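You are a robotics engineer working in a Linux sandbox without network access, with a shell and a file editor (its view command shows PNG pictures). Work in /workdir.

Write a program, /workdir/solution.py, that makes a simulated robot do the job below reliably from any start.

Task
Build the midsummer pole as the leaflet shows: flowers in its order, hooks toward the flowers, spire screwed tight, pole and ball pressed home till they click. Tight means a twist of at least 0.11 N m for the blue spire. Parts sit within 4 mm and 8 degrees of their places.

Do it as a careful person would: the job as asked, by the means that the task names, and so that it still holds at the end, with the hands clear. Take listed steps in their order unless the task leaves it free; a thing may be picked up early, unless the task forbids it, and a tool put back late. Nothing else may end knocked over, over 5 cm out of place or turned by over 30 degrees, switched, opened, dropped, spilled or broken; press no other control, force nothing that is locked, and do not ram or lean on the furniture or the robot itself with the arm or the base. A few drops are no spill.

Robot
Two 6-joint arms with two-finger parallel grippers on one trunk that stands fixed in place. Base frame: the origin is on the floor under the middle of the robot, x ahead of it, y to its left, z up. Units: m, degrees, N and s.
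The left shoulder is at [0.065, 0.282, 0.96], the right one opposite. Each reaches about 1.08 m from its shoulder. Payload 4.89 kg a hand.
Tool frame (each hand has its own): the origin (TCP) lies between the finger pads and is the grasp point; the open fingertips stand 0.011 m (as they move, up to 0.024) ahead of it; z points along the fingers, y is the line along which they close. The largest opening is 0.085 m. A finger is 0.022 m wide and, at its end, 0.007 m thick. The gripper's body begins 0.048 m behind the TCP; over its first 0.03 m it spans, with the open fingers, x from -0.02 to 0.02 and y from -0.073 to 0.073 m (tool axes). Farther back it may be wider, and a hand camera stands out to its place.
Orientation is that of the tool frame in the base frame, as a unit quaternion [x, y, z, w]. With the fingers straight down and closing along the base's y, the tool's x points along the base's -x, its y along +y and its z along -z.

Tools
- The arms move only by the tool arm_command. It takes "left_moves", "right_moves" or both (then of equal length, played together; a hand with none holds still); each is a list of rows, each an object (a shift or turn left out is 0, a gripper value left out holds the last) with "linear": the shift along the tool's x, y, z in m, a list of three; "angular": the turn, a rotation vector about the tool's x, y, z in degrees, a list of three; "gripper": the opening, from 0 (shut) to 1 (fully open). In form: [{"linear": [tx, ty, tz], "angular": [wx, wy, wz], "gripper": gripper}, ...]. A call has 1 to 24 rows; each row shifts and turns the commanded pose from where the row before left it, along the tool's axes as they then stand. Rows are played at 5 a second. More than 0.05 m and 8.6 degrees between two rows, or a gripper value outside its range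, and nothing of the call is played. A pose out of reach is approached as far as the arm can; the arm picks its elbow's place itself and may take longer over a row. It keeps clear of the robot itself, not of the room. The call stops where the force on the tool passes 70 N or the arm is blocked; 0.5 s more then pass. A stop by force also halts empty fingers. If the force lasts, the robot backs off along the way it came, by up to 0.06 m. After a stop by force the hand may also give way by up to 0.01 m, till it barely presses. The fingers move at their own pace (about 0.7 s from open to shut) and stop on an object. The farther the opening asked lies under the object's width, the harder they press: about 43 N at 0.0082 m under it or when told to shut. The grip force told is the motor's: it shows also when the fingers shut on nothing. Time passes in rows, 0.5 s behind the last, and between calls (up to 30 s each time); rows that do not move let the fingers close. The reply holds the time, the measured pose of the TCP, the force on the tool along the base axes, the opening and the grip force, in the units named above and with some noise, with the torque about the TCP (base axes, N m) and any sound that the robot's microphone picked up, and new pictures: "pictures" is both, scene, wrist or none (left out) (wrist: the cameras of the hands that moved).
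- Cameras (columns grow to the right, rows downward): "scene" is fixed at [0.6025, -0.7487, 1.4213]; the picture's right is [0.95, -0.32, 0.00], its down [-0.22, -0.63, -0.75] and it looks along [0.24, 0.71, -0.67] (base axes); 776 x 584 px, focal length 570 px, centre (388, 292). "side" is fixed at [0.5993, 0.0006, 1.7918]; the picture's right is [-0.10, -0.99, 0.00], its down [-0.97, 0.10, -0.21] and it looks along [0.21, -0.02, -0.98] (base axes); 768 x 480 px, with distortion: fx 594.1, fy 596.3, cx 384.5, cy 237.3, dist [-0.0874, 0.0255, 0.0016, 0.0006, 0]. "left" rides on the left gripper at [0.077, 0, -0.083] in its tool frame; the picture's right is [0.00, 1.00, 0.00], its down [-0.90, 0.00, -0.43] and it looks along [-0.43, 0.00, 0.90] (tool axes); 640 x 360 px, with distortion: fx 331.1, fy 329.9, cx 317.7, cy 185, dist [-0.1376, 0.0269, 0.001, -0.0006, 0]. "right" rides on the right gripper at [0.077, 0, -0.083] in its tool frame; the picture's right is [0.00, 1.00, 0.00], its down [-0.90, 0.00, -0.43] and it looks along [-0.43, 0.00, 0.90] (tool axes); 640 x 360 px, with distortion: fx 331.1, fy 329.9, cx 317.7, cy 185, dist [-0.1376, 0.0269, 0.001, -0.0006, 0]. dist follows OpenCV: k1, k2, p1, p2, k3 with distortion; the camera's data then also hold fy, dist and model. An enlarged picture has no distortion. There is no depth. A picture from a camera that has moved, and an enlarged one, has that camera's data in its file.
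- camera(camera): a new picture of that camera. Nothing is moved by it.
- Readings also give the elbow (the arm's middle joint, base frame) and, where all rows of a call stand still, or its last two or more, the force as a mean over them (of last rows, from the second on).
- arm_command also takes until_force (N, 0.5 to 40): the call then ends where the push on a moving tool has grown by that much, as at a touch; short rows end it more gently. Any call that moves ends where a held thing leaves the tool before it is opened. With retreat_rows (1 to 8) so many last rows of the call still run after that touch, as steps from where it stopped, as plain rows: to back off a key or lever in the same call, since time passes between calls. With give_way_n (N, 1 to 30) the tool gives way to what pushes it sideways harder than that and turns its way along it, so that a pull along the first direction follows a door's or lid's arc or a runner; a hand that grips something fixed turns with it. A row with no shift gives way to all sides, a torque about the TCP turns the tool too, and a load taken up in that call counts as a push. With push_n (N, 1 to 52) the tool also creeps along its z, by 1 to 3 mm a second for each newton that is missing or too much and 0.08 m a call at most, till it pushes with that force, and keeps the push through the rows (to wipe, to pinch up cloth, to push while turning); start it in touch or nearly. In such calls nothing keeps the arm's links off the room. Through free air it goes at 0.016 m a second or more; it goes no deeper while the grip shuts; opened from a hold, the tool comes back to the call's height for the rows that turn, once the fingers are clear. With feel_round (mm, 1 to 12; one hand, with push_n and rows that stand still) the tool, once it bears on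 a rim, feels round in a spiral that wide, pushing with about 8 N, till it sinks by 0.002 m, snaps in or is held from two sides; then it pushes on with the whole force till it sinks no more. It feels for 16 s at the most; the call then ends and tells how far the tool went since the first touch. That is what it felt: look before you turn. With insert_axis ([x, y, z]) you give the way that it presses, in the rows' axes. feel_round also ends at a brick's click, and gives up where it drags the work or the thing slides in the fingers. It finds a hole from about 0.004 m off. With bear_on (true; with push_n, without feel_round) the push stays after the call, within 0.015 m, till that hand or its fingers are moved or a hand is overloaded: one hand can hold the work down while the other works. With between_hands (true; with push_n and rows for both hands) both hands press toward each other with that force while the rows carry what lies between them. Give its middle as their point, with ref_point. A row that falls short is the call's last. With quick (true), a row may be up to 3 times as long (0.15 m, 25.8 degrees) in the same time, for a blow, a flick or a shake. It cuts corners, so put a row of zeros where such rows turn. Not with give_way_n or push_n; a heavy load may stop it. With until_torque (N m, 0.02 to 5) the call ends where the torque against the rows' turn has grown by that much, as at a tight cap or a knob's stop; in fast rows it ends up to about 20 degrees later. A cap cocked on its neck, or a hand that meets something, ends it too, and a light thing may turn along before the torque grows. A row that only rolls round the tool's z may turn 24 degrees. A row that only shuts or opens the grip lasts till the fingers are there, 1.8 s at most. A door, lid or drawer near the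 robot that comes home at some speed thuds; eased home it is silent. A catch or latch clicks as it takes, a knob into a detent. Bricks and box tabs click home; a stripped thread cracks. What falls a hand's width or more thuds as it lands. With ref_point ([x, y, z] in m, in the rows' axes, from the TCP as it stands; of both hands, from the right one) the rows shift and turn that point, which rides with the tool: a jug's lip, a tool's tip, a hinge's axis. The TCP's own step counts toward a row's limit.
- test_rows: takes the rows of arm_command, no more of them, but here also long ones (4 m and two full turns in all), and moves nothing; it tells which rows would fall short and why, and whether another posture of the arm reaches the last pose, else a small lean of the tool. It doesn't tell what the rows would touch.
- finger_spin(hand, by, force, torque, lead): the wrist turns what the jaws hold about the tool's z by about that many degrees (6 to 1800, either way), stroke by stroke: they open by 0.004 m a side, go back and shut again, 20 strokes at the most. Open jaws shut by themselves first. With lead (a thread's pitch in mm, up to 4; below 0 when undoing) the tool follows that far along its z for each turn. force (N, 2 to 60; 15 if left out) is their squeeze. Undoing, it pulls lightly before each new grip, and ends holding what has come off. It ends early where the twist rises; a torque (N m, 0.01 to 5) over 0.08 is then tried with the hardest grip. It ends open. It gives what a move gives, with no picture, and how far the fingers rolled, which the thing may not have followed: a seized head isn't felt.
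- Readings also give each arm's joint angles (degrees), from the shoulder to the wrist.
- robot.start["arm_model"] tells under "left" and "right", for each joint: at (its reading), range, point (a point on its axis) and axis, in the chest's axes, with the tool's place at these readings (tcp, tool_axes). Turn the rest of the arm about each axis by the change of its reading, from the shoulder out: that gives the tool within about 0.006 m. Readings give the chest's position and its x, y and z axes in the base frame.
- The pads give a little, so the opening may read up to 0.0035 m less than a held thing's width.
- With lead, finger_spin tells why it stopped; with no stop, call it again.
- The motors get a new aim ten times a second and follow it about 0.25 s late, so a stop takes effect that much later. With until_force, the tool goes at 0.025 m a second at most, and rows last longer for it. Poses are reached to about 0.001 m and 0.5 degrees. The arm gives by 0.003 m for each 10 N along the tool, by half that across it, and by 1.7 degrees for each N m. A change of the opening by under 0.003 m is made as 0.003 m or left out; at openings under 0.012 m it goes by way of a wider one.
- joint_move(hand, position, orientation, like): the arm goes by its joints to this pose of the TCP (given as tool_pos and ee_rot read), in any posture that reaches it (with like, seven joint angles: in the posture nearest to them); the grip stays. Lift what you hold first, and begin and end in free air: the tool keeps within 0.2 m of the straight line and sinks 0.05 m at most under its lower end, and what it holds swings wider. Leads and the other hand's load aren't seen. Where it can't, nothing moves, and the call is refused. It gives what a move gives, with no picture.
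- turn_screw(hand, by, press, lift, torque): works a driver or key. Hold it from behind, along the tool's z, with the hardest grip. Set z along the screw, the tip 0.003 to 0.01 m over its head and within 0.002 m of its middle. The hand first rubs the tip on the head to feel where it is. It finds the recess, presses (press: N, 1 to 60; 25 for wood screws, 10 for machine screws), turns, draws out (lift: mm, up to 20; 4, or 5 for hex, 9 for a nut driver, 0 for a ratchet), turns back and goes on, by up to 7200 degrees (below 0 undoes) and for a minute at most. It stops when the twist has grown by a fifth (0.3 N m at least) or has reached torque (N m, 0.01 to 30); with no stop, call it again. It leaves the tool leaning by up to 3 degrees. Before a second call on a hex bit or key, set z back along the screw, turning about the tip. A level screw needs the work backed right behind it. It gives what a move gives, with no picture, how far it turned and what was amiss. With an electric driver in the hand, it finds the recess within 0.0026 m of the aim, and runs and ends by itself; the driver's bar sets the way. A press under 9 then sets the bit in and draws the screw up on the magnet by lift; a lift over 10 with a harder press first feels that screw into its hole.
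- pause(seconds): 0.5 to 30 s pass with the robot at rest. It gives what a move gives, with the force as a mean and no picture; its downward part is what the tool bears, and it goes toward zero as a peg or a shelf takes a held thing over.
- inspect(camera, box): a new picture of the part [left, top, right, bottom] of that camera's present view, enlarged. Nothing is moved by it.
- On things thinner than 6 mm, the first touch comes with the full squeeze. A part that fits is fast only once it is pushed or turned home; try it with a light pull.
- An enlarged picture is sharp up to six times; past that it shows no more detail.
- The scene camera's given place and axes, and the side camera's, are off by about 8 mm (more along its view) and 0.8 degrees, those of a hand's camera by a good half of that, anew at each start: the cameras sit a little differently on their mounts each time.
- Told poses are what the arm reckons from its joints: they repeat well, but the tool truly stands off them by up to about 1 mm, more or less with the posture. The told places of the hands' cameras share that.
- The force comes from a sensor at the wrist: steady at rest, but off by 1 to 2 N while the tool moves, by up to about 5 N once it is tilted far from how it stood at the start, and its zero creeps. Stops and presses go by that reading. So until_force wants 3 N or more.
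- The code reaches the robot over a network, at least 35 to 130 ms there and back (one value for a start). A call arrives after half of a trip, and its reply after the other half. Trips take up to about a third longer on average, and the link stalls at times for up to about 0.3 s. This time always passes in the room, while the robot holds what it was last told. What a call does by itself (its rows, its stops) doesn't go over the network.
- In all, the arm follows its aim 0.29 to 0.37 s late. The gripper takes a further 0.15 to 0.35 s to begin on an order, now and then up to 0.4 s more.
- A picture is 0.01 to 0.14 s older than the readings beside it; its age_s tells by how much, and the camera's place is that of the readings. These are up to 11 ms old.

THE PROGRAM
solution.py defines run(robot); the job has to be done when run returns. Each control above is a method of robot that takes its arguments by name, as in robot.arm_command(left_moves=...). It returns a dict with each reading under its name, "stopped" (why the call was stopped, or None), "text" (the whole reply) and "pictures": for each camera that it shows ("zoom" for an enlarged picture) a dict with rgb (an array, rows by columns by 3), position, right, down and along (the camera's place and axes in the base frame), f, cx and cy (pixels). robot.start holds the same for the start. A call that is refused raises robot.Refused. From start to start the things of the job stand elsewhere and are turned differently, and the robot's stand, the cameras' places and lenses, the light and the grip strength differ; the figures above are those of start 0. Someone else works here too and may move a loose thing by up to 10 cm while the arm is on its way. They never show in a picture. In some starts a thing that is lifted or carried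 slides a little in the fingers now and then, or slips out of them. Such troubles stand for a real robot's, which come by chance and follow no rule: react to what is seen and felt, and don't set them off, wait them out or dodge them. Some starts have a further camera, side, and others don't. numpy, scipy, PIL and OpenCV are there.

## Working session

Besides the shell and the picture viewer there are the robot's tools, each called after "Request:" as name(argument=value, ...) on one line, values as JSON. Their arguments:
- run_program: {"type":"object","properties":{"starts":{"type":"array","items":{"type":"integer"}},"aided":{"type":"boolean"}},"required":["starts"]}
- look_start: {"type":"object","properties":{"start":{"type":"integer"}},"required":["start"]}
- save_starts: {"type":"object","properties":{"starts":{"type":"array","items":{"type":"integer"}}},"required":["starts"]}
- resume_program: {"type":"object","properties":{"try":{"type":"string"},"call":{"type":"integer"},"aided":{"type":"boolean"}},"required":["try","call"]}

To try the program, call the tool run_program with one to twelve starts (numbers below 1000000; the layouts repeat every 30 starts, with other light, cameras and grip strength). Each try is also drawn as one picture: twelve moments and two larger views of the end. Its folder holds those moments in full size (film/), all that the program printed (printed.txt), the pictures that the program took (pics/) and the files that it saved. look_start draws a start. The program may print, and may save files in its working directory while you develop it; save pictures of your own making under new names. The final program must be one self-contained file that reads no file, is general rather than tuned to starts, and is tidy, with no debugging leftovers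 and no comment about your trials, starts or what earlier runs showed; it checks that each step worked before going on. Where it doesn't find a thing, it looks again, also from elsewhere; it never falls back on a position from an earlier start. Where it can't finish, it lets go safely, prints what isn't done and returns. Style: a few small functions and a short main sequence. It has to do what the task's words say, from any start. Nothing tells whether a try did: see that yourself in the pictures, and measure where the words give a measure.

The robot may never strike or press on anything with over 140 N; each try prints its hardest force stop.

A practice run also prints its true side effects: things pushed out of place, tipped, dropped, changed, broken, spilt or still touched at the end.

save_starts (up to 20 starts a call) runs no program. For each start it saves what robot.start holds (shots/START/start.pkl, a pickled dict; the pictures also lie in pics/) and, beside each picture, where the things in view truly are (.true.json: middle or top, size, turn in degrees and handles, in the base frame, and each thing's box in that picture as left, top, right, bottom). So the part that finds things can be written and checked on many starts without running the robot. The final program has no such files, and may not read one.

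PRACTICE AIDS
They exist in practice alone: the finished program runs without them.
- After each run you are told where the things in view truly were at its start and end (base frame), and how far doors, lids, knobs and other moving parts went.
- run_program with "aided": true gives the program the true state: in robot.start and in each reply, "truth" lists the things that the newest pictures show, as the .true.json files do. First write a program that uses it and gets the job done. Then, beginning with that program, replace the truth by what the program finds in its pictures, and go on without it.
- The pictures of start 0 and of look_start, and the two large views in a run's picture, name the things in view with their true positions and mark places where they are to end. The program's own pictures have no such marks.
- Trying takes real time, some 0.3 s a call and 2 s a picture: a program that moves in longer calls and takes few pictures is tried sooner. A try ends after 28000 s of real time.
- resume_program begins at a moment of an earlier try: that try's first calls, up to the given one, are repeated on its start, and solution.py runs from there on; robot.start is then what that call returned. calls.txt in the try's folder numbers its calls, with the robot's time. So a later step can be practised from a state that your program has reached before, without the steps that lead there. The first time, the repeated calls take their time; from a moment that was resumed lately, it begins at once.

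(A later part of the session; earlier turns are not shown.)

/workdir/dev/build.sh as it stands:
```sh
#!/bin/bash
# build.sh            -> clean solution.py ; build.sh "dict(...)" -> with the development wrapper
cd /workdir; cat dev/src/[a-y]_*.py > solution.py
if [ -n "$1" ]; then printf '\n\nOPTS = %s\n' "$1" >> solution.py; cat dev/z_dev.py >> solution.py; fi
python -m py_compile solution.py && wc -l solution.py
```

```bash
cd /workdir/dev/src; cat c_vision.py
```

```text
# ---------------------------------------------------------------- seeing

# hue from, hue to, saturation from, saturation to, least brightness (the table's being 1)
COLOURS = {
    'green': (62, 150, .27, 1, .04), 'wood': (20, 64, .15, .56, .15), 'blue': (205, 240, .38, 1, .04),
    'purple': (252, 300, .3, 1, .04), 'pink': (312, 352, .2, 1, .2), 'red': (-8, 12, .6, 1, .12),
    'orange': (15, 32, .58, 1, .12), 'yellow': (34, 60, .52, 1, .08), 'white': (0, 360, 0, .2, .4),
    'pale': (0, 360, 0, .28, .25), 'heart': (34, 60, .3, 1, .2), 'steel': (0, 360, 0, .3, 0),
}


def camera_pose(picture):
    pose = shift(*picture['position'])
    pose[:3, :3] = Rotation.from_matrix(np.transpose([picture[axis] for axis in ('right', 'down', 'along')])).as_matrix()
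    return pose


def sample(image, pixels, outside=0):
    pixels = np.float32(pixels)
    return cv2.remap(image, pixels[..., 0], pixels[..., 1], cv2.INTER_LINEAR, borderValue=outside)


class View:
    """One enlarged picture, sorted into colours."""

    def __init__(self, picture, mount, grey, distance):
        self.told, self.f = camera_pose(picture), picture['f']
        self.pose = self.told @ mount
        self.centre = np.array([picture['cx'], picture['cy']])
        self.pixel = distance / self.f
        rgb = cv2.GaussianBlur(picture['rgb'].astype(np.float32), (0, 0), 0.8)
        plain = (rgb.min(2) > .75 * rgb.max(2)) & (rgb.max(2) > 70)
        self.grey = np.median(rgb[plain], 0) if grey is None else grey
        self.rgb = rgb / self.grey
        self.hue, self.saturation, self.brightness = cv2.split(cv2.cvtColor(self.rgb, cv2.COLOR_RGB2HSV))
        self.masks = {'gripper': np.float32((self.brightness < .45) & (self.saturation < .25))}

    def flattened(self, image, operation, size):
        """The image without its dark or bright spots that are smaller than size (mm)."""
        width = int(min(size * MM / self.pixel, 200)) | 1
        return cv2.morphologyEx(image, operation, np.ones((width, width)))

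    def mask(self, colour):
        if colour not in self.masks:
            if colour == 'hole':
                inside = ((self.brightness < .8 * self.flattened(self.brightness, cv2.MORPH_CLOSE, 30))
                          & (self.mask('green') + self.mask('gripper') > 0))
            elif colour == 'bright':
                whiteness = self.rgb.min(2)
                inside = (whiteness > 1.1 * self.flattened(whiteness, cv2.MORPH_OPEN, 36)) & (self.mask('white') > 0)
            else:
                first, last, dull, vivid, dark = COLOURS[colour]
                inside = (((self.hue - first) % 360 <= last - first) & (self.brightness >= dark)
                          & (self.saturation >= dull) & (self.saturation <= vivid))
            self.masks[colour] = np.float32(inside)
        return self.masks[colour]

    def project(self, points, pose=np.eye(4)):
        seen = apply(inv(self.pose) @ pose, points)
        return seen[..., :2] / np.maximum(seen[..., 2:], .02) * self.f + self.centre


def outline(shape, pose, view):
    """The shape's outline in a view, by colour: points in the shape's frame, and outward normals."""
    cover = np.zeros(view.hue.shape, np.uint8)
    rims = {}
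    for colour, cloud in shape:
        pixels = view.project(cloud, pose)
        ring = cv2.convexHull(np.float32(pixels), returnPoints=False)[:, 0]
        ring = np.r_[ring, ring[0]]
        sides = np.diff(pixels[ring], axis=0)
        way = np.r_[0, np.cumsum(norm(sides, axis=1))]
        marks = np.linspace(0, way[-1], int(np.clip(way[-1] * view.pixel / (1.5 * MM), 16, 200)), False)
        along = sides[np.searchsorted(way, marks, 'right') - 1]
        points = np.stack([np.interp(marks, way, cloud[ring, k]) for k in range(3)], 1)
        normals = along[:, ::-1] * (1, -1) / norm(along, axis=1)[:, None]
        rims.setdefault(colour, []).append(np.c_[points, normals])
        if colour not in MARKS:
            cv2.fillConvexPoly(cover, np.int32(pixels[ring] * 16), 1, shift=4)
    for colour, rim in rims.items():
        points, normals = np.hsplit(np.vstack(rim), [3])
        beyond = np.rint(view.project(points, pose) + 2 * normals).astype(int)
        keep = ((beyond >= 4) & (beyond < np.array(cover.shape[::-1]) - 4)).all(1)
        if colour not in MARKS:
            keep[keep] = cover[beyond[keep, 1], beyond[keep, 0]] == 0
        if keep.any():
            yield colour, points[keep], normals[keep]


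def edges(shape, pose, view, span):
    """Looks across the outline, up to span (m) either way, for an edge with the right colour inside.

    Gives the outline's points, their normals, the pixels of their edges, and the number of
    points that the gripper does not hide.
    """
    found, looked = [np.zeros((0, 7))], 0
    step = max(span / view.pixel / 8, .6)
    places = np.arange(-9, 10)
    for colour, points, normals in outline(shape, pose, view):
        pixels = view.project(points, pose)
        lines = pixels[:, None] + np.arange(-11.5, 12)[:, None] * step * normals[:, None]
        rgb = sample(view.rgb, lines)
        inside, hidden, tone = (uniform_filter1d(values, 3, axis=1)[:, 1:-1] for values in (
            sample(view.mask(colour), lines), sample(view.mask('gripper'), lines, 1), np.log(rgb + .1)))
        change = tone[:, 3:] - tone[:, :-3]
        contrast = norm(change - .7 * change.mean(2, keepdims=True), axis=2)    # shading counts for less than tint
        strength = inside[:, :-3] * (1 - .5 * inside[:, 3:]) * contrast / (contrast + .1)
        best = np.argmax(strength - .015 * np.abs(places), 1)
        rows = np.arange(len(best))
        near = best[:, None] + np.arange(5)
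        steepness = np.sum(np.diff(rgb, axis=1) ** 2, 2)[rows[:, None], near] ** 2 + 1e-12
        offset = np.average(near - 11, 1, steepness) * step
        sharp = strength[rows, best] > .22
        if colour != 'hole':
            sharp &= hidden[rows, best + 3] < .6
            looked -= np.sum((hidden[:, 12] > .5) & ~sharp)
        looked += len(rows)
        found.append(np.c_[points, normals, pixels + offset[:, None] * normals][sharp])
    return *np.hsplit(np.vstack(found), [3, 5]), looked


def misses(pose, view, points, normals, pixels):
    """How far (m) the outline stands off the edges, and how that changes with the pose."""
    local = inv(view.pose) @ pose
    seen = apply(local, points)
    flat = seen[:, :2] / seen[:, 2:]
    miss = np.sum((flat - (pixels - view.centre) / view.f) * normals, 1) * seen[:, 2]
    slope = np.c_[normals, -np.sum(normals * flat, 1)] @ local[:3, :3]
    return miss, np.c_[slope, np.cross(points, slope)]


@dataclass
class Match:
    """A fitted pose. For each view: the outline points that match, those looked for, and its drift."""
    pose: np.ndarray = None
    matched: np.ndarray = 0
    looked: np.ndarray = 0
    drifts: list = ()

    @property
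    def share(self):
        return np.sum(self.matched) / (np.sum(self.looked) + 10)


def fit(shape, guess, views, frame, freedom, spans=(8, 8, 5, 3, 2, 1.2, 1.2), drift=0):
    """Moves the shape onto its edges in the views.

    freedom tells how far it may stray from the guess along and about the frame's axes (mm, degrees),
    drift how far each view may see it sideways of where the others do (mm).
    """
    spread = np.r_[np.multiply(freedom[:3], MM), np.radians(freedom[3:]), [drift * MM] * 2 * len(views)]
    stiffness = 1 / np.maximum(spread, 1e-6) ** 2
    shape = [(colour, apply(inv(frame) @ guess, cloud)) for colour, cloud in shape]
    pose, sideways, drifts = frame, np.zeros((len(views), 2)), [np.eye(4)] * len(views)
    for span in np.multiply(spans, MM):
        points, normals, pixels, looked = zip(*(edges(shape, own @ pose, view, span) for view, own in zip(views, drifts)))
        for _ in range(2):
            each, slopes = zip(*map(misses, drifts @ pose, views, points, normals, pixels))
            miss, slope = np.concatenate(each), np.c_[np.vstack(slopes), block_diag(*normals)]
            weight = 1 / (1 + (3 * miss / span) ** 2) ** 2 / MM ** 2
            pull = slope.T @ (weight * miss) + stiffness * np.r_[as_six(inv(frame) @ pose), sideways.ravel()]
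            step = -np.linalg.solve(slope.T * weight @ slope + np.diag(stiffness), pull)
            pose, sideways = pose @ nudge(step[:6]), sideways + step[6:].reshape(-1, 2)
            drifts = [shift(*view.pose[:3, :2] @ way) for view, way in zip(views, sideways)]
    matched = [np.sum(np.abs(miss) < max(.7 * MM, 1.2 * view.pixel)) for miss, view in zip(each, views)]
    return Match(pose @ inv(frame) @ guess, matched, looked, drifts)


def best_of(matches):
    return max(matches, key=lambda match: match.share, default=Match())


def refit(shape, guess, views, frame, freedom, jumps, drift=0):
    """The best of a close fit at the guess and of wider ones that start from these jumps of the frame."""
    return best_of([fit(shape, guess, views, frame, freedom, (3, 3, 2, 1.2, 1.2), drift)]
                   + [fit(shape, frame @ jump @ inv(frame) @ guess, views, frame @ jump, freedom, drift=drift)
                      for jump in jumps])


def fit_resting(kind, guess, views):
    """Fits a part that rests on something. Only a fallen one that is seen from several sides may leave its level."""
    fallen = guess[2, 2] < .99
    free = fallen and len(views) > 1
    frame = shift(*kind.middle(guess)) @ turn('z', heading(guess[:3, 2]))
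    freedom = (15, 15, 4 * free, 5 * bool(free and kind.symmetry), 10 * free, 30 * bool(fallen or kind.symmetry))
    angles = range(0, kind.symmetry, 20) if 0 < kind.symmetry <= 90 else (0,)
    return best_of(fit(kind.shape, guess @ turn('z', angle), views, frame, freedom, (14, 9, 6, 3, 2, 1.2, 1.2))
                   for angle in angles)


CELL = 3
GRID = block(range(540, 1180, CELL), range(-640, 640, CELL), (0,)).reshape(214, -1, 3)


def occupancy(colour, z, views):
    """For each cell of the grid at the level z, the share of the views that show the colour there."""
    pixels = [view.project(GRID + (0, 0, z)) for view in views]
    votes = sum(sample(view.mask(colour), spots) for view, spots in zip(views, pixels))
    voters = sum(1 - sample(view.mask('gripper'), spots, 1) for view, spots in zip(views, pixels))
    return votes / (voters + 2)


def guesses(kind, rest, views, mask):
    """Poses at which the section of the part's body fills a patch of the mask, with none of it around."""
    z = kind.middle(rest)[2]
    filled = occupancy(mask, z, views)
    body = apply(rest, kind.filling(kind.shape[0][0]))
    section = body[np.abs(body[:, 2] - z) < 4 * MM]
    radius = int(norm(section[:, :2], axis=1).max() / MM / CELL)
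    margin = 3 + radius // 8
    half = radius + margin + 2
    period = kind.symmetry if rest[2, 2] > .99 else 360
    long = radius > 5 and period >= 180
    yaws, scores = range(0, 180, 6) if long else (0,), []
    for yaw in yaws:
        inner = np.zeros((2 * half + 1,) * 2, np.float32)
        inner[tuple(np.rint(apply(turn('z', yaw), section)[:, :2].T / MM / CELL + half).astype(int))] = 1
        inner = cv2.morphologyEx(inner, cv2.MORPH_CLOSE, np.ones((3, 3)))
        outer = cv2.dilate(inner, np.ones((2 * margin + 1,) * 2)) - inner
        scores.append(cv2.filter2D(filled, -1, inner / inner.sum() - outer / outer.sum()))
    score, yaw = np.max(scores, 0), np.take(yaws, np.argmax(scores, 0))
    peaks = (score == cv2.dilate(score, np.ones((13, 13)))) & (score > max(.3 * score.max(), .05))
    for k in np.argsort(-score[peaks])[:16]:
        for extra in range(0, 360, 180 if long else 45) if period == 360 else (0,):
            yield shift(*GRID[peaks][k]) @ turn('z', yaw[peaks][k] + extra) @ rest


def search(kind, views, rests=(), possible=lambda pose: True):
    """Places where the views may show such a part, standing as supplied or in one of the rests."""
    colour = kind.shape[0][0]
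    masks = {'white': ['bright'], 'green': ['green', 'hole'][:1 + bool(rests)]}.get(colour, [colour])
    return [fit_resting(kind, guess, views) for rest in (kind.supplied, *rests) for mask in masks
            for guess in guesses(kind, rest, views, mask) if possible(guess)]


def calibrate(foot, views_by_arm):
    """Finds how the cameras truly sit on their hands from views of the foot; gives the mounts and the foot's pose."""
    spread = np.r_[np.tile([4 * MM] * 3 + [np.radians(.5)] * 3, 2), 1, 1, 1]
    views = sum(views_by_arm, [])

    def unpack(values):
        mounts = [nudge(six) for six in values[:12].reshape(2, 6)]
        for mount, own in zip(mounts, views_by_arm):
            for view in own:
                view.pose = view.told @ mount
        return mounts, foot @ nudge(np.r_[values[12:14], 0, 0, 0, values[14]])

    def errors(values):
        pose = unpack(values)[1]
        return np.concatenate([misses(pose, view, *seen[:3])[0] / MM for view, seen in zip(views, found)]
                              + [2 * values / spread])

    values = np.zeros(15)
    for span in (14, 14, 8, 4, 2, 1.5):
        pose = unpack(values)[1]
        found = [edges(FOOT.shape, pose, view, span * MM) for view in views]
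        values = least_squares(errors, values, x_scale=MM, loss='cauchy', f_scale=span / 4).x
    return unpack(values)
```

```bash
cd /workdir/dev/src; cat d_arm.py
```

```text
# ---------------------------------------------------------------- arms

REACH = 0.812   # longest way from shoulder to wrist that is used


@cache
def gripper_boxes(opening):
    """The gripper as boxes in the tool frame (lowest and highest corner), for an opening in mm."""
    half, tip = opening / 2, fingertips(max(opening - 12, 0))
    finger = [((-11, half, tip - 8), (11, half + 7, tip)), ((-11, half, tip - 37), (11, half + 12.5, tip - 8)),
              ((-14, half, -48), (14, half + 24, tip - 37))]
    other = [((a[0], -b[1], a[2]), (b[0], -a[1], b[2])) for a, b in finger]
    body = [((-20, -73, -85), (20, 73, -48)), ((-56, -62, -300), (45, 62, -85)), ((45, -22, -124), (104, 22, -90))]
    return np.array(finger + other + body) * MM


def gap(points, pose, boxes):
    """The least distance from boxes that ride on the pose to the points; the table, being well known, counts less."""
    local = apply(inv(pose), points)
    local = local[((local > boxes.min((0, 1)) - .03) & (local < boxes.max((0, 1)) + .03)).all(1), None]
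    lowest = pose[2, 3] + (boxes * pose[2, :3]).min(1).sum(1).min()
    return min(np.maximum(boxes[:, 0] - local, local - boxes[:, 1]).max(2).min(initial=.03), lowest - TABLE + 4 * MM
               if lowest > TABLE - MM else -1)


class Arm:
    """One arm with its hand and its camera."""

    def __init__(self, robot, side):
        self.robot, self.side, self.outward = robot, side, 1 if side == 'left' else -1
        self.read(robot.start)
        self.heard = ''
        self.home = shift(.58, .36 * self.outward, 1.06) @ aim(-20 * self.outward, 20)
        self.lens = robot.start['pictures'][side]
        self.camera = inv(self.pose) @ camera_pose(self.lens)
        self.mount, self.grey = np.eye(4), None
        self.part = self.grip = self.hold = None    # what it holds, how, and the tool's pose in that part's frame

    @property
    def holding(self):
        return self.part is not None and 1 < self.opening < self.grip.width + 4

    def read(self, reply):
        self.pose = shift(*reply[f'{self.side}_tool_pos'])
        self.pose[:3, :3] = Rotation.from_quat(reply[f'{self.side}_ee_rot']).as_matrix()
        self.opening = reply[f'{self.side}_opening'] / MM

    def follow(self, poses, opening=None, **options):
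        """Plays the poses as rows; tells whether nothing stopped it."""
        steps = [as_six(inv(before) @ pose) for before, pose in zip([self.pose] + poses, poses)]
        rows = [{'linear': step[:3].tolist(), 'angular': np.degrees(step[3:]).tolist()} for step in steps]
        if opening is not None:
            rows[0]['gripper'] = opening / 85
        for first in range(0, len(rows), 24):
            reply = self.robot.arm_command(**{f'{self.side}_moves': rows[first:first + 24]}, **options)
            self.read(reply)
            self.heard += reply['text'].partition('heard')[2]
            if reply['stopped']:
                return False
        return True

    def move(self, target, bulge=(0, 0, 0), **options):
        return self.follow(route(self.pose, target, bulge, 28 if self.part else 45) + [target], **options)

    def set_fingers(self, opening):
        self.follow([self.pose], opening)

    def eye_on(self, point, distance, azimuth, tilt):
        """The tool pose from which the camera looks at the point."""
        return shift(*point) @ aim(azimuth, tilt) @ shift(*-apply(self.camera, (0, 0, distance)))

    def view(self, point, height):
        """An enlarged picture of the point that is at least so high (m) there, if the lens allows."""
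        seen = apply(inv(self.pose @ self.camera), point)
        size = np.array(self.lens['rgb'].shape[1::-1])
        half = size / 2 * min(height / seen[2] * self.lens['f'] / size[1], 1)
        centre = np.clip(seen[:2] / seen[2] * self.lens['f'] + (self.lens['cx'], self.lens['cy']), half, size - half)
        reply = self.robot.inspect(camera=self.side, box=[round(edge) for edge in (*centre - half, *centre + half)])
        view = View(reply['pictures']['zoom'], self.mount, self.grey, seen[2])
        self.grey = view.grey
        return view

    def posture(self, pose):
        """For a tool pose: the way from shoulder to wrist, the last joint's angle, and points along the arm."""
        along = pose[:3, 2]
        hand = pose[:3, 3] - .242 * along
        shoulder = np.array([.06, .42 * self.outward, .96])
        way = hand - shoulder
        pan = np.arctan2(way[1], way[0]) + self.outward * np.arcsin(min(.133 / norm(way[:2]), 1))
        across = np.array([-np.sin(pan), np.cos(pan), 0])
        link = np.cross(along, across) / norm(np.cross(along, across))
        wrist = hand - .1 * link + .133 * self.outward * across
        points = [*np.linspace(pose[:3, 3], hand, 4), hand - .1 * link, *np.linspace(wrist, shoulder, 6)[:3]]
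        return norm(wrist - shoulder), heading((-link @ pose[:3, 0], link @ pose[:3, 1])), np.array(points)

    def strain(self, pose):
        """How awkward a tool pose is; over 100 if the arm cannot take it."""
        stretch, roll, points = self.posture(pose)
        sideways = abs(pose[:3, 2] @ (points[5] - points[4])) > .12     # the wrist's axes would fall in line
        impossible = stretch > REACH or abs(roll) > 160 or sideways or points[4, 2] < TABLE + .08
        return abs(roll) / 60 + 100 * max(stretch - .77, 0) + 100 * impossible

    def room(self, pose, opening, points):
        """How far gripper and wrist stand from the points."""
        wrist = cdist(self.posture(pose)[2][4:7], points[points[:, 2] > TABLE + .1]).min(initial=1) - .06
        return min(gap(points, pose, gripper_boxes(round(opening))), wrist)
```

```bash
cd /workdir/dev/src; cat e_bench.py
```

```text
# ---------------------------------------------------------------- the bench

# Points looked at from above: x, y (both for the left hand), azimuth and tilt. Later rounds look from elsewhere.
LOOKOUTS = [((.84, .27, -45, 6), (.98, .27, 0, 8), (.77, .20, 0, -12)),
            ((.72, .08, 10, -12), (.90, .42, -20, 10), (.88, .02, -70, 15))]
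CALIBRATION = ((-20, 8), (15, 30), (-60, 40))     # azimuths and tilts from which the foot is looked at
ELBOW_ROOM = .17    # least distance between the two arms' middle lines


class Bench:
    """The two arms, the parts, and what is known about where they are."""

    def __init__(self, robot):
        self.arms = [Arm(robot, 'left'), Arm(robot, 'right')]
        self.foot, self.parts = leaflet()
        self.racks = [Part('rack', kind) for kind in RACKS]

    def other(self, arm):
        return self.arms[arm is self.arms[0]]

    def obstacles(self, without=None):
        absent = [without] + [arm.part for arm in self.arms]
        return np.vstack([apply(part.pose, part.kind.solid) for part in [self.foot] + self.racks + self.parts
                          if part.pose is not None and part not in absent] or [np.zeros((0, 3))])

    def apart(self, arm, pose):
        """How far the arm is from the other one when its tool has that pose."""
        other = self.other(arm)
        return cdist(arm.posture(pose)[2], other.posture(other.pose)[2]).min()

    def clear_way(self, arm, target, opening):
        """The bulge of the shortest way to the target that is in reach and keeps clear of things."""
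        points = self.obstacles()

        def room(pose):
            free = min(arm.room(pose, opening, points), self.apart(arm, pose) - ELBOW_ROOM + .025)
            if not arm.part:
                return free
            load = np.array([[arm.part.kind.solid.min(0), arm.part.kind.solid.max(0)]])
            return min(free, gap(points, pose @ inv(arm.hold), load))

        ends = [(end[:3, 3], room(end) - 2 * MM) for end in (arm.pose, target)]
        options = []
        for back, rise in sorted(product((0, .1, .2, .3), (0, .05, .1, .16, .24, .32)), key=norm):
            fault = 0
            for pose in route(arm.pose, target, (-back, 0, rise))[:-1]:
                wanted = min(.025, *(free + .1 * norm(pose[:3, 3] - end) for end, free in ends))
                fault += max(wanted - room(pose), 0) + .01 * (arm.strain(pose) > 100)
            options.append((fault, (-back, 0, rise)))
            if not fault:
                break
        return min(options)[1]

    def travel(self, arm, target, opening=None):
        """Moves a hand through free air, after sending the other hand home if it is in the way."""
        other = self.other(arm)
        if min(self.apart(arm, pose) for pose in route(arm.pose, target)) < ELBOW_ROOM and not other.part:
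            other.move(other.home, self.clear_way(other, other.home, other.opening))
        if not arm.move(target, self.clear_way(arm, target, opening or arm.opening), opening=opening):
            raise Mishap(f'the {arm.side} arm was stopped on its way')

    def look(self, arm, point, distance, azimuth, tilt, height=1):
        """A picture of the point; the hand leans more or keeps farther off where it has to."""
        points = self.obstacles()
        poses = [arm.eye_on(point, distance + farther, azimuth * arm.outward, tilt + more)
                 for more, farther in product((0, 15, 30), (0, .06, .12))]
        self.travel(arm, min(poses, key=lambda pose: arm.strain(pose) > 100 or arm.room(pose, 85, points) < .02))
        return arm.view(point, height)

    def overviews(self):
        """Yields rounds of pictures of the whole table."""
        for lookouts in LOOKOUTS:
            yield [self.look(arm, (x, y * arm.outward - .04, TABLE), .45, azimuth, tilt)
                   for arm in self.arms for x, y, azimuth, tilt in lookouts]

    def vacancy(self, kind):
        """A test of whether such a part, at some pose, would rest on something without being in it."""
        tree = cKDTree(self.obstacles())

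        def vacant(pose):
            body = apply(pose, kind.solid)
            below = (*kind.middle(pose)[:2], body[:, 2].min())
            borne = below[2] < TABLE + .012 or tree.query(below)[0] < 6 * MM
            return borne and np.mean(tree.query(body, distance_upper_bound=4 * MM)[0] < 1) < .4
        return vacant

    def take_stock(self, views):
        """Finds the racks and the loose parts that stand as supplied, the surest first."""
        loose = self.racks + [part for part in self.parts if not part.placed]
        for part in loose:
            part.found = None
        matches = [(kind, match) for kind in dict.fromkeys(part.kind for part in loose)
                   for match in search(kind, views, possible=self.vacancy(kind)) if match.share > .38]
        for kind, match in sorted(matches, key=lambda pair: -pair[1].share):
            part = next((part for part in loose if part.kind is kind and part.found is None), None)
            if part and self.vacancy(kind)(match.pose):
                part.found = match.pose

    def find(self, part):
        """Looks for a part that is not where it was: it may lie any way up on the table, the foot or a rack."""
        kind, size = part.kind, .06 + np.ptp(part.kind.solid, axis=0).max()
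        rests = [shift(z=level * MM) @ rest for level in (0, 24) for rest in kind.rests]
        for views in self.overviews():
            self.take_stock(views)
            part.found = None
            vacant = self.vacancy(kind)
            leads = sorted(search(kind, views, rests, vacant), key=lambda match: -match.share)
            spots = [kind.middle(match.pose) for match in leads if match.share > .2 and vacant(match.pose)]
            for spot in [spot for k, spot in enumerate(spots) if cdist([spot], spots[:k] or [(0, 0, 0)]).min() > .03][:3]:
                arm = self.arms[int(spot[1] < self.foot.pose[1, 3])]
                closer = [self.look(arm, spot, .24, azimuth, tilt, size) for azimuth, tilt in ((-55, 20), (0, -5), (45, 15))]
                matches = search(kind, closer, rests, lambda pose: norm(kind.middle(pose) - spot) < .04 and vacant(pose))
                match = best_of(match for match in matches if vacant(match.pose))
                if match.share > .4:
                    part.found = match.pose
                    return
        raise Mishap(f'the {part.name} is not found')

    def find_foot(self, views):
        """Looks for the foot anew, near where it was."""
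        before = self.foot.pose
        match = best_of([fit_resting(FOOT, before, views)]
                        + search(FOOT, views, possible=lambda pose: close(pose, before, 150, 60)))
        if match.share > .25:
            self.foot.found = match.pose

    def survey(self):
        """Calibrates the cameras on the foot, then finds the parts."""
        for views in self.overviews():
            foot = best_of(match for view in views for match in search(FOOT, [view]))
            if foot.share > .3:
                break
        else:
            raise Mishap('the foot is not found')
        closer = [[self.look(arm, apply(foot.pose, (-.02, 0, .024)), .32, azimuth, tilt, .22)
                   for azimuth, tilt in CALIBRATION] for arm in self.arms]
        guess = max(foot.pose, foot.pose @ shift(-.04) @ turn('z', 180),
                    key=lambda pose: sum(fit_resting(FOOT, pose, [view]).share for view in sum(closer, [])))
        mounts, self.foot.found = calibrate(guess, [closer[0] + views[:3], closer[1] + views[3:]])
        for arm, mount in zip(self.arms, mounts):
            arm.mount = mount
        self.take_stock(views)


# ---------------------------------------------------------------- choosing a grip

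@dataclass
class Plan:
    """How to move a part from one pose to another."""
    cost: float
    arm: Arm = None
    grip: Grip = None
    take: np.ndarray = None         # the tool's pose on the part at the first pose
    hold: np.ndarray = None         # and at the second, which may differ by a symmetry of the part
    stopover: np.ndarray = None     # the second pose, if it is not the seat


def handling(bench, part, pose, rise=45):
    """A function that tells how well an arm can use a grip on the part at that pose: the cost, and the tool's pose on it."""
    points = np.vstack([bench.obstacles(without=part), apply(pose, part.kind.solid)])
    points = points[norm(points - pose[:3, 3], axis=1) < .45]

    @cache
    def best(arm, grip):
        options = [(100, None)]
        for hold in (symmetry @ grip.pose for symmetry in part.kind.turns):
            tool = pose @ hold
            if abs(tool[2, 1]) < .3 and tool[2, 2] < .1:
                cost = max(arm.strain(tool), arm.strain(shift(z=rise * MM) @ tool)) + 30 * abs(tool[2, 1])
                if cost < 100:
                    room = arm.room(tool, grip.opening, points) / MM
                    options.append((cost + max(5 - room, 0) ** 2 + 100 * (room < 1), hold))
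        return min(options, key=lambda option: option[0])
    return best


def cheapest(bench, part, here, there, mounting=True):
    """The best plan from one handling to another."""
    best = Plan(100)
    for grip, arm in product(sorted(part.kind.grips, key=lambda grip: grip.rank), bench.arms):
        cost = grip.rank / (1 if mounting else 10) + 5 - 10 * part.pose[1, 3] * arm.outward
        if cost < best.cost and cost + here(arm, grip)[0] < best.cost:
            (first, take), (second, hold) = here(arm, grip), there(arm, grip)
            best = min(best, Plan(cost + first + second, arm, grip, take, hold), key=lambda plan: plan.cost)
    return best


def stopovers(bench, part):
    """Yields poses in which the part could be put down on free patches of the table."""
    tree = cKDTree(bench.obstacles(without=part)[:, :2])
    spots = list(block((700, 750, 800), range(-440, 441, 40), (0,)))
    spots.sort(key=lambda spot: norm((spot - part.pose[:3, 3])[:2]) - 5 * min(tree.query(spot[:2])[0], .1))
    for spot, rest, yaw in product(spots[:6], part.kind.rests, sorted(range(-180, 180, 30), key=abs)):
        pose = shift(*spot) @ turn('z', yaw) @ rest
        body = apply(pose, part.kind.solid)[:, :2]
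        if tree.query(body)[0].min() > .015 and body[:, 0].min() > .63:
            yield pose


def plan(bench, part):
    """The best plan that takes the part to its seat, or else to a stopover where it can be gripped anew."""
    here, seat = handling(bench, part, part.pose), handling(bench, part, part.seat, part.kind.depth + 3)
    best = cheapest(bench, part, here, seat)
    for pose in stopovers(bench, part) if best.cost > 45 else ():
        between = handling(bench, part, pose)
        first = cheapest(bench, part, here, between, mounting=False)
        if first.arm:
            first.cost += 5 + min(cheapest(bench, part, between, seat).cost, 50 - 10 * pose[2, 2])
            first.stopover = pose
            best = min(best, first, key=lambda plan: plan.cost)
        if best.cost < 45:
            break
    if not best.arm:
        raise Mishap(f'there is no room to take the {part.name}')
    return best
```

```bash
cd /workdir/dev/src; cat f_job.py; cat ../z_dev.py z_dev.py 2>/dev/null
```

```text
# ---------------------------------------------------------------- the steps

def approach(bench, part):
    """Brings a hand before the part and looks closely where it is; gives the plan for it."""
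    kind = part.kind
    for _ in range(6):
        if part.found is None:
            bench.find(part)
        first, views = plan(bench, part), []
        arm, ready = first.arm, part.pose @ first.take @ shift(z=-.06)
        if kind is POLE:    # only its square top shows how it is turned
            views = [bench.look(arm, apply(part.pose, (0, 0, .2)), .24, azimuth, 25, .12) for azimuth in (-35, 10)]
        bench.travel(arm, ready, first.grip.opening)
        views.append(arm.view(kind.middle(part.pose), .04 + np.ptp(kind.solid[:, 1:], axis=0).max()))
        match = fit_resting(kind, part.pose, views)
        part.found = match.pose if match.matched[-1] > .3 * match.looked[-1] + 3 else None
        if part.found is not None:
            for way in plan(bench, part), first:
                if way.arm is arm and close(ready, part.pose @ way.take @ shift(z=-.06), 15, 16):
                    return way
    raise Mishap(f'the {part.name} is not seen clearly')


def grasp(bench, part):
    """Closes a hand on the part; gives the plan for it."""
    way = approach(bench, part)
    arm, target = way.arm, part.pose @ way.take
    arm.move(target @ shift(z=-.06), opening=way.grip.opening)
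    arm.move(target, until_force=8)
    arm.part, arm.grip, arm.hold, arm.heard = part, way.grip, way.hold, ''
    if close(arm.pose, target, 3, 3):
        arm.set_fingers(0)
    if abs(arm.opening - way.grip.width) > 4:
        let_go(arm)
        part.found = None
        raise Mishap(f'the fingers missed the {part.name}')
    return way


def check_grip(arm):
    if not arm.holding:
        raise Mishap(f'the {arm.part.name} is not in the hand')


def withdraw(arm):
    """Lifts the held part clear of what it rests on, or off its seat."""
    kind, seat = arm.part.kind, arm.part.seat
    off = kind.middle(arm.pose @ inv(arm.hold)) - kind.middle(seat)
    if norm(off[:2]) > .015 or off[2] < -.015:
        arm.move(shift(z=.045) @ arm.pose)
    elif arm.move(shift(z=(kind.depth + kind.waits[1]) * MM - off[2]) @ arm.pose, until_force=8):
        arm.move(shift(*-kind.waits[0] * MM * seat[:3, 0]) @ arm.pose, until_force=8)


def let_go(arm):
    arm.set_fingers(min(arm.grip.opening, arm.grip.width + 10))
    arm.part = None
    arm.move(arm.pose @ shift(z=-.06))


def put_down(bench, arm, pose):
    bench.travel(arm, shift(z=.04) @ pose @ arm.hold)
    check_grip(arm)
    arm.follow(line(arm.pose, (0, 0, -.045), 3), until_force=4)
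    arm.part.found = pose
    let_go(arm)


def fetch(bench, part):
    """Gets the part into a hand that can mount it, with a change of grip on the table if need be; gives the arm."""
    for _ in range(4):
        way = grasp(bench, part)
        withdraw(way.arm)
        if way.stopover is None:
            return way.arm
        put_down(bench, way.arm, way.stopover)
    raise Mishap(f'there is no grip to mount the {part.name} with')


def watch(bench, arm, part):
    """Sets the other hand's camera on the seat, about square to the working hand."""
    other = bench.other(arm)
    working = heading((part.seat @ arm.hold)[:3, 2])
    azimuth = arm.outward * np.clip(arm.outward * working + 100, 25, 80)
    spot = apply(part.seat, (0, 0, (part.kind.depth + 15) * MM))
    poses = [other.eye_on(spot, distance, azimuth, tilt) for distance, tilt in product((.33, .38), (42, 52, 62))]
    pose = min(poses, key=lambda pose: other.strain(pose) > 100 or bench.apart(other, pose) < ELBOW_ROOM)
    if not close(other.pose, pose, 20, 8):
        bench.travel(other, pose)


def register(bench, parent, views):
    """Finds the parent, with what is on it, in the views, and trims each view to agree with that."""
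    shape = [(colour, apply(inv(parent.pose) @ part.pose, cloud)) for part in [bench.foot] + bench.parts
             if part is parent or part.parent is parent and part.placed for colour, cloud in part.kind.shape]
    freedom = (8, 8, 0, 0, 0, 5 * (parent.kind.symmetry == 360))
    match = refit(shape, parent.pose, views, shift(*parent.pose[:3, 3]), freedom, [np.eye(4)], drift=.7)
    if match.share < .35:
        bench.find_foot([arm.view(bench.foot.pose[:3, 3], 1) for arm in bench.arms])
        raise Mishap(f'the {parent.name} is not where it was')
    if parent.kind in BARS:
        bench.foot.found = shift(*(match.pose - parent.pose)[:3, 3]) @ bench.foot.pose
        parent.settle(match.pose)
    else:
        bench.foot.found = match.pose @ inv(parent.pose) @ bench.foot.pose
    for view, drift in zip(views, match.drifts):
        view.pose = inv(drift) @ view.pose


def measure(bench, arm, part):
    """Sees the part, in the hand or on its seat, from the working hand and from the side; gives its pose."""
    kind = part.kind

    def expected():
        return arm.pose @ inv(arm.hold) if arm.part else part.seat

    watch(bench, arm, part)
    spot = (apply(part.seat, (0, 0, kind.depth * MM)) + apply(expected(), (0, 0, kind.waist * MM / 2))) / 2
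    views = [hand.view(spot, .12 + np.ptp(kind.solid[:, 1]) / 4) for hand in (arm, bench.other(arm))]
    register(bench, part.parent, views)
    guess = expected()
    frame = shift(*kind.middle(guess)) @ turn('z', heading(arm.pose[:3, 2]))
    freedom = (6, 3, 6, 2, 6, 6 * bool(kind.symmetry))
    sags = [shift(z=-sag * MM) for sag in ((0, 7, 14, 21) if arm.part else (0, -7))]
    match = refit(kind.shape, guess, views, frame, freedom, sags)
    if match.share < .25:
        raise Mishap(f'the {part.name} is not seen')
    return match.pose


def align(bench, arm, part):
    """Brings the part before its seat and finds how it sits in the fingers."""
    kind = part.kind
    waiting = shift(-kind.waits[0] * MM, 0, (kind.depth + kind.waits[1]) * MM)
    for _ in range(4):
        before = part.seat @ waiting @ arm.hold
        bench.travel(arm, before)
        check_grip(arm)
        arm.hold = inv(measure(bench, arm, part)) @ arm.pose
        if close(before, part.seat @ waiting @ arm.hold, 5, 7):
            return
    raise Mishap(f'the {part.name} does not hold still')


def lower(arm, part):
    """Lowers the part onto its seat, feeling for the way in if it catches."""
    kind = part.kind

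    def height():
        return (arm.pose @ inv(arm.hold) - part.seat)[2, 3]

    if not arm.move(part.seat @ shift(z=(kind.depth + min(kind.waits[1], 3)) * MM) @ arm.hold, until_force=5):
        raise Mishap(f'the {part.name} met something')
    for _ in range(2):
        slow = min(height() + 1.5 * MM, .024)
        poses = line(arm.pose, (0, 0, -slow), 1.5)
        arm.follow(poses + line(poses[-1], (0, 0, slow - height() - 1.6 * MM), 5), until_force=6)
        check_grip(arm)
        if height() < 5.5 * MM:
            return
        arm.follow([arm.pose] * 3, push_n=6, feel_round=3, insert_axis=(-arm.pose[2, :3]).tolist())
        if height() < 5.5 * MM:
            return
    raise Mishap(f'the {part.name} does not go in')


def click(arm, part):
    for force in (18, 25, 32):
        if 'snap' not in arm.heard:
            arm.follow(line(arm.pose, (0, 0, -.016), 1), until_force=force)
    if 'snap' not in arm.heard:
        raise Mishap(f'the {part.name} did not click')


def screw(bench, arm, part):
    """Turns the spire down in strokes, until a stroke meets a twist well over the one asked right at its start."""
    bench.travel(bench.other(arm), bench.other(arm).home)
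    axis = shift(*part.seat[:3, 3])
    angles = (*range(6), 7, 9, 12, *range(15, 72, 4))
    stroke = [axis @ turn('z', 35 - 20 * arm.outward - angle) @ arm.grip.pose for angle in angles]
    for _ in range(30):
        arm.set_fingers(arm.grip.width + 10)
        arm.move(stroke[0])
        arm.set_fingers(0)
        check_grip(arm)
        if not arm.follow(stroke[1:], until_torque=.2) and close(arm.pose, stroke[0], 10, 25):
            return
    let_go(arm)
    raise Mishap('the spire does not get tight')


def straighten(bench, bar):
    """Turns a bar back in line with the foot if the spire has dragged it round."""
    for tries_left in (2, 1, 0):
        views = [bench.look(arm, apply(bar.seat, (0, 0, -.05)), .34, -15, 15) for arm in bench.arms]
        bench.find_foot(views)
        bar.settle(fit_resting(bar.kind, bar.seat, views).pose)
        if abs(bar.slack[5]) * bar.kind.solid[:, 1].max() < 2.5 * MM or not tries_left:
            return
        bar.found, bar.placed = bar.pose, False
        try:
            arm = grasp(bench, bar).arm
            arm.move(shift(*(bar.pose - bar.seat)[:3, 3]) @ bar.seat @ arm.hold, until_force=8)
            let_go(arm)
        finally:
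            bar.placed = True


def mount(bench, part):
    kind = part.kind
    arm = next((arm for arm in bench.arms if arm.part), None) or fetch(bench, part)
    align(bench, arm, part)
    lower(arm, part)
    if kind.clicks:
        click(arm, part)
    if kind is SPIRE:
        screw(bench, arm, part)
    let_go(arm)
    part.found = part.seat
    if not kind.clicks and kind is not SPIRE:
        part.found = measure(bench, arm, part)
        joint = shift(z=min(kind.waist, kind.depth) * MM)
        if not close(part.found @ joint, part.seat @ joint, 3, 7):
            raise Mishap(f'the {part.name} is not in its place')
    part.settle(part.found)
    if kind is SPIRE:
        for bar in (other for other in bench.parts if other.kind in BARS):
            straighten(bench, bar)


def install(bench, part):
    """Mounts the part; after a mishap it draws back and tries again."""
    for _ in range(5):
        try:
            mount(bench, part)
        except Mishap as trouble:
            print(f'Trouble: {trouble}.')
            for arm in bench.arms:
                if arm.holding:
                    withdraw(arm)
                elif arm.part:
                    let_go(arm)
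                    part.found = None
        if part.placed:
            return
    raise Mishap(f'the {part.name} could not be mounted')


def stand_back(bench):
    """Puts down what is still in a hand, and takes both hands clear."""
    for arm in sorted(bench.arms, key=lambda arm: arm.part is None):
        try:
            if arm.part:
                ways = ((*handling(bench, arm.part, pose)(arm, arm.grip), pose) for pose in stopovers(bench, arm.part))
                _, arm.hold, pose = next((way for way in ways if way[0] < 100), (0, arm.hold, arm.part.found))
                put_down(bench, arm, pose)
            bench.travel(arm, arm.home)
        except (Mishap, arm.robot.Refused) as trouble:
            print(f'The {arm.side} hand could not be taken clear: {trouble}.')


def run(robot):
    bench = Bench(robot)
    try:
        bench.survey()
        for part in bench.parts:
            install(bench, part)
    except (Mishap, robot.Refused) as trouble:
        print(f'Stopped: {trouble}. Not done:', ', '.join(part.name for part in bench.parts if not part.placed))
    stand_back(bench)


# ======== development wrapper (not part of the final program)
import pickle as _pk, sys as _sys, time as _time, traceback as _tb
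np.set_printoptions(precision=1, suppress=True, linewidth=220)
_OUT = open('out.txt', 'w'); _REC = []; _ST = dict(n=OPTS.get('call', 0), t=0, part='survey', quiet=0)
def _P(*a): print(*a, file=_OUT, flush=True)
def _yaw(P): return np.degrees(np.arctan2(-P[0, 1], P[1, 1]))
def _d(A, B):
    D = as_six(inv(A) @ B); return f'{(B-A)[:3,3]*1000} {np.degrees(A[:3,:3]@D[3:])}'
def _desc(P): z = P[:3, 2]; return '%.0f/%.0f%s' % (heading(z), np.degrees(np.arccos(np.clip(-z[2], -1, 1))), '^' * int(P[2, 0] > 0))
def _who():
    f = _sys._getframe(2); o = []
    while f and len(o) < 2:
        if f.f_code.co_name not in ('follow', 'move', 'call', '<listcomp>', '<genexpr>', 'wrapped'): o.append(f.f_code.co_name)
        f = f.f_back
    return '<'.join(o)
class _Proxy:
    def __init__(s, r): s.r = r; s.start = r.start; s.Refused = r.Refused
    def __getattr__(s, name):
        def call(**k):
            r = getattr(s.r, name)(**k); _ST['n'] += 1
            if name == 'inspect': _ST['pic'] = r['pictures']['zoom']
            elif 'time' in r:
                h = 'left' if 'left_moves' in k else 'right'; _ST['t'] = r['time']
                ex = [l.split('; the commanded')[0][:150] for l in r['text'].split('\n') if not l.startswith(('time', 'left_', 'right_', 'chest')) and 'joints allow' not in l]
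                _P(f"  {_ST['n']} t={r['time']} {h[0]} {_who()} n={len(k.get(h+'_moves',()))} p={np.array(r[h+'_tool_pos'])*1000} F={np.array(r[h+'_ft_force'])} Tz={r[h+'_ft_torque'][2]} o={r[h+'_opening']*1000:.1f}", *ex)
            return r
        return call
_View = View
class View(_View):
    def __init__(s, picture, *a):
        super().__init__(picture, *a); s.n = _ST['n']; s.canvas = picture['rgb'].copy(); s.k = 0; s.name = f"v{s.n:03d}_{_ST['part'].replace(' ','')}.jpg"
        s.meta = dict(n=s.n, pic={k: v for k, v in picture.items() if k != 'rgb'}, grey=s.grey, distance=s.pixel * s.f)
        cv2.imwrite(s.name, s.canvas[::-1, ::-1, ::-1])
def _draw(shape, pose, v, col):
    for c, p, n in outline(shape, pose, v):
        for u in v.project(p, pose): cv2.circle(v.canvas, tuple(np.int32(u * 16).tolist()), 6, col, -1, cv2.LINE_AA, 4)
    cv2.imwrite(v.name, v.canvas[::-1, ::-1, ::-1], [1, 92])
_fit, _search, _rest, _measure, _plan, _install, _cal, _stock, _find, _pick = fit, search, fit_resting, measure, plan, install, calibrate, Bench.take_stock, Bench.find, fetch
_refit = refit
def refit(shape, guess, views, *a, **k):
    m = _refit(shape, guess, views, *a, **k); _ST['last'] = views
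    if k:
        _P(f"    reg {[v.n for v in views]} {_d(guess,m.pose)} {m.share:.2f} {np.array(m.matched)} drift {np.array([norm(d[:3,3]) for d in m.drifts])*1000}")
        for v, d in zip(views, m.drifts): _draw(shape, d @ m.pose, v, (0, 255, 255))
    return m
_best = best_of
def best_of(m): _ST['best'] = r = _best(m); return r
def _quiet(f, *a, **k):
    _ST['quiet'] += 1
    try: return f(*a, **k)
    finally: _ST['quiet'] -= 1
def _note(what, views, **k): _REC.append(dict(what=what, part=_ST['part'], views=[dict(v.meta, pose=v.pose) for v in views], **k))
def search(kind, views, rests=(), possible=lambda pose: True):
    t = _time.time(); r = _quiet(_search, kind, views, rests, possible); _ST.setdefault('r', {})[kind] = r
    if len(rests):
        top = sorted(r, key=lambda m: -m.share)[:5]; _note('search', views, poses=[(m.pose, m.share) for m in r])
        _P(f"  search {[v.n for v in views]} cpu {_time.time()-t:.0f}", *[f"{kind.middle(m.pose)*1000} up{m.pose[2,2]:.2f} {m.share:.2f}|" for m in top])
        for v in views:
            if top: _draw(kind.shape, top[0].pose, v, (255, 255, 0))
    return r
def fit_resting(kind, guess, views):
    m = _quiet(_rest, kind, guess, views)
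    if not _ST['quiet']:
        _P(f"    rest {[v.n for v in views]} {_d(guess,m.pose)} {m.share:.2f} {np.array(m.matched)}"); _note('rest', views, guess=guess, pose=m.pose)
        for v in views: _draw(kind.shape, m.pose, v, (255, 0, 255))
    return m
def _take(s, views):
    _stock(s, views); parts = s.racks + [p for p in s.parts if not p.placed]; _note('stock', views, name=[p.name for p in parts], pose=[p.found for p in parts])
    for part in parts:
        ok = part.found is not None
        _P(f"  stock {part.name}", *((part.found[:3, 3] * 1000, '%.0f' % _yaw(part.found)) if ok else ('NO',)), sorted([int(x.share * 100) for x in _ST['r'][part.kind]])[::-1][:4])
        if ok:
            for v in views: _draw(part.kind.shape, part.found, v, (255, 0, 255))
Bench.take_stock = _take
def _fnd(s, part):
    _P('  find', part.name); _find(s, part); _P('  found', part.name, part.kind.middle(part.found) * 1000, 'axis', part.found[:3, 2].round(2).tolist())
Bench.find = _fnd
def fetch(bench, part):
    arm = _pick(bench, part); drops = OPTS.get('drop', {}); drops = drops.get(_KEY, drops)
    for name in list(drops):
        if name in part.name:
            share = drops.pop(name)
            if name == 'white' and isinstance(share, tuple):
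                bench.foot.found = shift(*share[:2]) @ bench.foot.pose @ turn('z', share[2]); _P('  INJECTED foot error'); continue
            target = part.seat @ shift(-part.kind.waits[0] * MM, 0, (part.kind.depth + part.kind.waits[1]) * MM) @ arm.hold
            poses = route(arm.pose, target, bench.clear_way(arm, target, arm.opening), 28)
            arm.follow(poses[:max(int(len(poses) * share), 1)]); _P('  INJECTED DROP at', arm.pose[:3, 3] * 1000); arm.set_fingers(arm.grip.width + 12); arm.set_fingers(0)
    return arm
_straighten = straighten
def straighten(bench, bar):
    if OPTS.get('twist', {}).get(_KEY, {}).get(bar.name):
        bench.look(bench.arms[1], apply(bar.seat, (0, 0, -.05)), .34, -15, 15); bar.found, bar.placed = bar.pose, False; arm = grasp(bench, bar).arm
        arm.move(shift(*(bar.pose - bar.seat)[:3, 3]) @ bar.seat @ turn('z', OPTS['twist'][_KEY][bar.name]) @ arm.hold, until_force=8); let_go(arm); bar.placed = True; _P('  INJECTED twist')
    _straighten(bench, bar); _P(f'  straight {bar.name} {np.degrees(bar.slack[5]):.1f} foot {_yaw(bench.foot.pose):.1f}', bench.foot.pose[:2, 3] * 1000)
import os as _os
_KEY = int(_os.getcwd().rsplit('start', 1)[1]) if 'start' in _os.getcwd() else -1
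def calibrate(foot, vv):
    for k, v in enumerate(vv): _note('cal', v, arm=k, guess=foot)
    m, P = _cal(foot, vv); _P('  calibrate', *[as_six(x) * 1000 for x in m], P[:3, 3] * 1000, _yaw(P))
    for v in sum(vv, []): _draw(FOOT.shape, P, v, (0, 255, 255))
    return m, P
_view = Arm.view
def _v(s, *a):
    v = _view(s, *a); _ST.setdefault('views', []).append(dict(v.meta, pose=v.pose)); return v
Arm.view = _v
def measure(bench, arm, part):
    _ST['views'] = []; rec = dict(what='measure', part=part.name, guess=arm.pose @ inv(arm.hold) if arm.part else part.seat, parent=part.parent.pose, seat=part.seat, tool=arm.pose, views=_ST['views']); _REC.append(rec)
    try: rec['pose'] = r = _measure(bench, arm, part)
    finally: _ST['views'] = []
    _P('   measure vs seat', _d(part.seat, r), '| vs guess', _d(rec['guess'] if arm.part else part.seat, r), 'held' if arm.part else 'free', '%.2f' % _ST['best'].share, np.array(_ST['best'].matched))
    for v in _ST['last']: _draw(part.kind.shape, r, v, (255, 0, 255))
    return r
def plan(bench, part):
    t = _time.time(); r = _plan(bench, part); to = part.seat if r.stopover is None else r.stopover
    _P(f"   plan {r.arm.side} c{r.cost:.0f} w{r.grip.width}/{r.grip.opening} {_desc(part.pose@r.take)} > {_desc(to@r.hold)}", '' if r.stopover is None else f'stopover {to[:3,3]*1000} up{to[2,2]:.1f} yaw {_yaw(to):.0f}', f"cpu {_time.time()-t:.1f}")
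    return r
def _save(bench):
    _pk.dump(_REC, open('rec.pkl', 'wb'))
    _pk.dump(dict(racks=[r.found for r in bench.racks], parts={p.name: (p.found, p.placed, p.slack) for p in [bench.foot] + bench.parts}, arms=[(a.mount, a.grey) for a in bench.arms]), open(f"state{_ST['n']:03d}.pkl", 'wb'))
def install(bench, part):
    _ST['part'] = part.name; _ST['bench'] = bench
    if part.placed or _ST.get('over') or any(k in part.name for k in OPTS.get('skip', ())): return
    _save(bench); _P(f"== {part.name} after call {_ST['n']} t={_ST['t']}")
    try: _install(bench, part)
    except Mishap as e:
        _P('!! MISHAP', e)
        _r = bench.arms[0].robot.r.camera(camera='scene')['pictures']['scene']['rgb']; _ST['n'] += 1; cv2.imwrite(f"v{_ST['n']:03d}_scene.jpeg", _r[..., ::-1])
        if not OPTS.get('go_on') or part.kind in (POLE, LONG_BAR, SLEEVE, SHORT_BAR, SPIRE): raise
        for arm in bench.arms:
            if arm.part: let_go(arm)
        part.placed = True
    _ST['over'] = part.name == OPTS.get('stop')
_Mishap = Mishap.__init__
def _mi(s, *a): _Mishap(s, *a); _P('! mishap:', *a)
Mishap.__init__ = _mi
if 'state' in OPTS:
    def _load(s):
        S = _pk.load(open(OPTS['state'], 'rb'))
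        for r, x in zip(s.racks, S['racks']): r.found = x
        for p in [s.foot] + s.parts: p.found, p.placed, p.slack = S['parts'][p.name]; p.slack = np.zeros(6) + p.slack * (np.size(p.slack) > 1)
        for a, x in zip(s.arms, S['arms']): a.mount, a.grey = x
    Bench.survey = _load
_run = run
def run(robot):
    t = _time.time()
    if 'state' in OPTS:
        S0 = _pk.load(open(OPTS['state'].rsplit('/', 1)[0] + '/start.pkl', 'rb')); cur = dict(robot.start)
        init = Arm.__init__
        def _init(s, r, side):
            r.start = S0; init(s, r, side); s.read(cur)
        Arm.__init__ = _init
    else: S0 = {k: v for k, v in robot.start.items() if k != 'truth'}
    _pk.dump(S0, open('start.pkl', 'wb'))
    try: _run(_Proxy(robot))
    except Exception: _P(_tb.format_exc()); print(_tb.format_exc()[-400:])
    _pk.dump(_REC, open('rec.pkl', 'wb'))
    if 'bench' in _ST: _save(_ST['bench'])
    _P(f"END t={_ST['t']} real={_time.time()-t:.0f}")
```

```bash
cd /workdir; pkill -f t17.py; cat /tmp/a.txt; cp -r dev/src dev/src_v5; dev/build.sh "dict(go_on=1, drop={0:{'sleeve':.5}, 1:{'blue flower':.5,'left birch':.4}, 2:{'long bar':.4}, 4:{'short bar':.3,'spire':.4}, 5:{'ball':.4,'white':(.012,-.015,5)}, 9:{'pole':.3}, 11:{'large left':.4,'small right':.2}}, twist={18:{'short bar':-6}})"; cat dev/o.sh; cat dev/yaws.py; cat dev/mo.py
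```

```text
026_start3 1 of 40 ["short bar {'reach right short bar'}"]
026_start6 0 of 40 []
1313 solution.py
#!/bin/bash
# o.sh RUN [from-pattern] [to-pattern] : condensed log
sed -n "/${2:-==}/,/${3:-END}/p" /workdir/runs/$1/out.txt | grep -v "fit [a-z]* \[[0-9]*\] " | grep -v "   plan.*cpu XX" | sed -e 's/stopped in row \([0-9]*\) ([a-z]* hand): the force on the tool changed by as much as was asked/FSTOP\1/' -e 's/stopped in row \([0-9]*\) ([a-z]* hand)/STOP\1/' -e 's/the [a-z]* tool went since the first touch/went/' -e 's/<install//' -e 's/  */ /g' | cut -c1-200
import sys,re,glob
for d in sorted(glob.glob(f'/workdir/runs/{sys.argv[1]}_start*'),key=lambda d:int(d.split('start')[1])):
  part='';o=[];seen=set()
  for l in open(d+'/out.txt'):
    if l.startswith('=='): part=l[3:].split(' after')[0]
    m=re.search(r'measure vs seat \[(.*?)\] \[(.*?)\].* free',l)
    if m and 'bar' in part: o.append(f"{part} free z {m[1].split()[2]} rot {m[2]}")
    m=re.search(r'fit green \[\d+, \d+\] \[(.*?)\] \[(.*?)\] ([\d.]+)',l)
    if m and part in('large left wreath','small left wreath') and part not in seen: seen.add(part); o.append(f'{part[:5]} reg {m[2].split()[2]} ({m[3]})')
    if m and part=='spire': o.append(f'pole {m[2].split()[2]} ({m[3]})')
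  print(d.split('/')[-1],' | '.join(o[1:]))
import sys,glob,cv2,numpy as np
run,cols,*ns=sys.argv[1:]; cols=int(cols); ims=[]
for n in ns:
    r=run
    if ':' in n: r,n=n.split(':')
    f=glob.glob(f'/workdir/runs/{r}/v{int(n):03d}_*.jpg')[0]; im=cv2.imread(f); cv2.putText(im,f.split('/')[-1][:-4],(4,14),0,.5,(255,255,0),1); ims.append(im)
h=max(i.shape[0] for i in ims); w=max(i.shape[1] for i in ims); o=np.zeros(((len(ims)+cols-1)//cols*h,cols*w,3),np.uint8)
for k,i in enumerate(ims): o[k//cols*h:k//cols*h+i.shape[0],k%cols*w:k%cols*w+i.shape[1]]=i
cv2.imwrite('/workdir/dev/m1.png',o)
```

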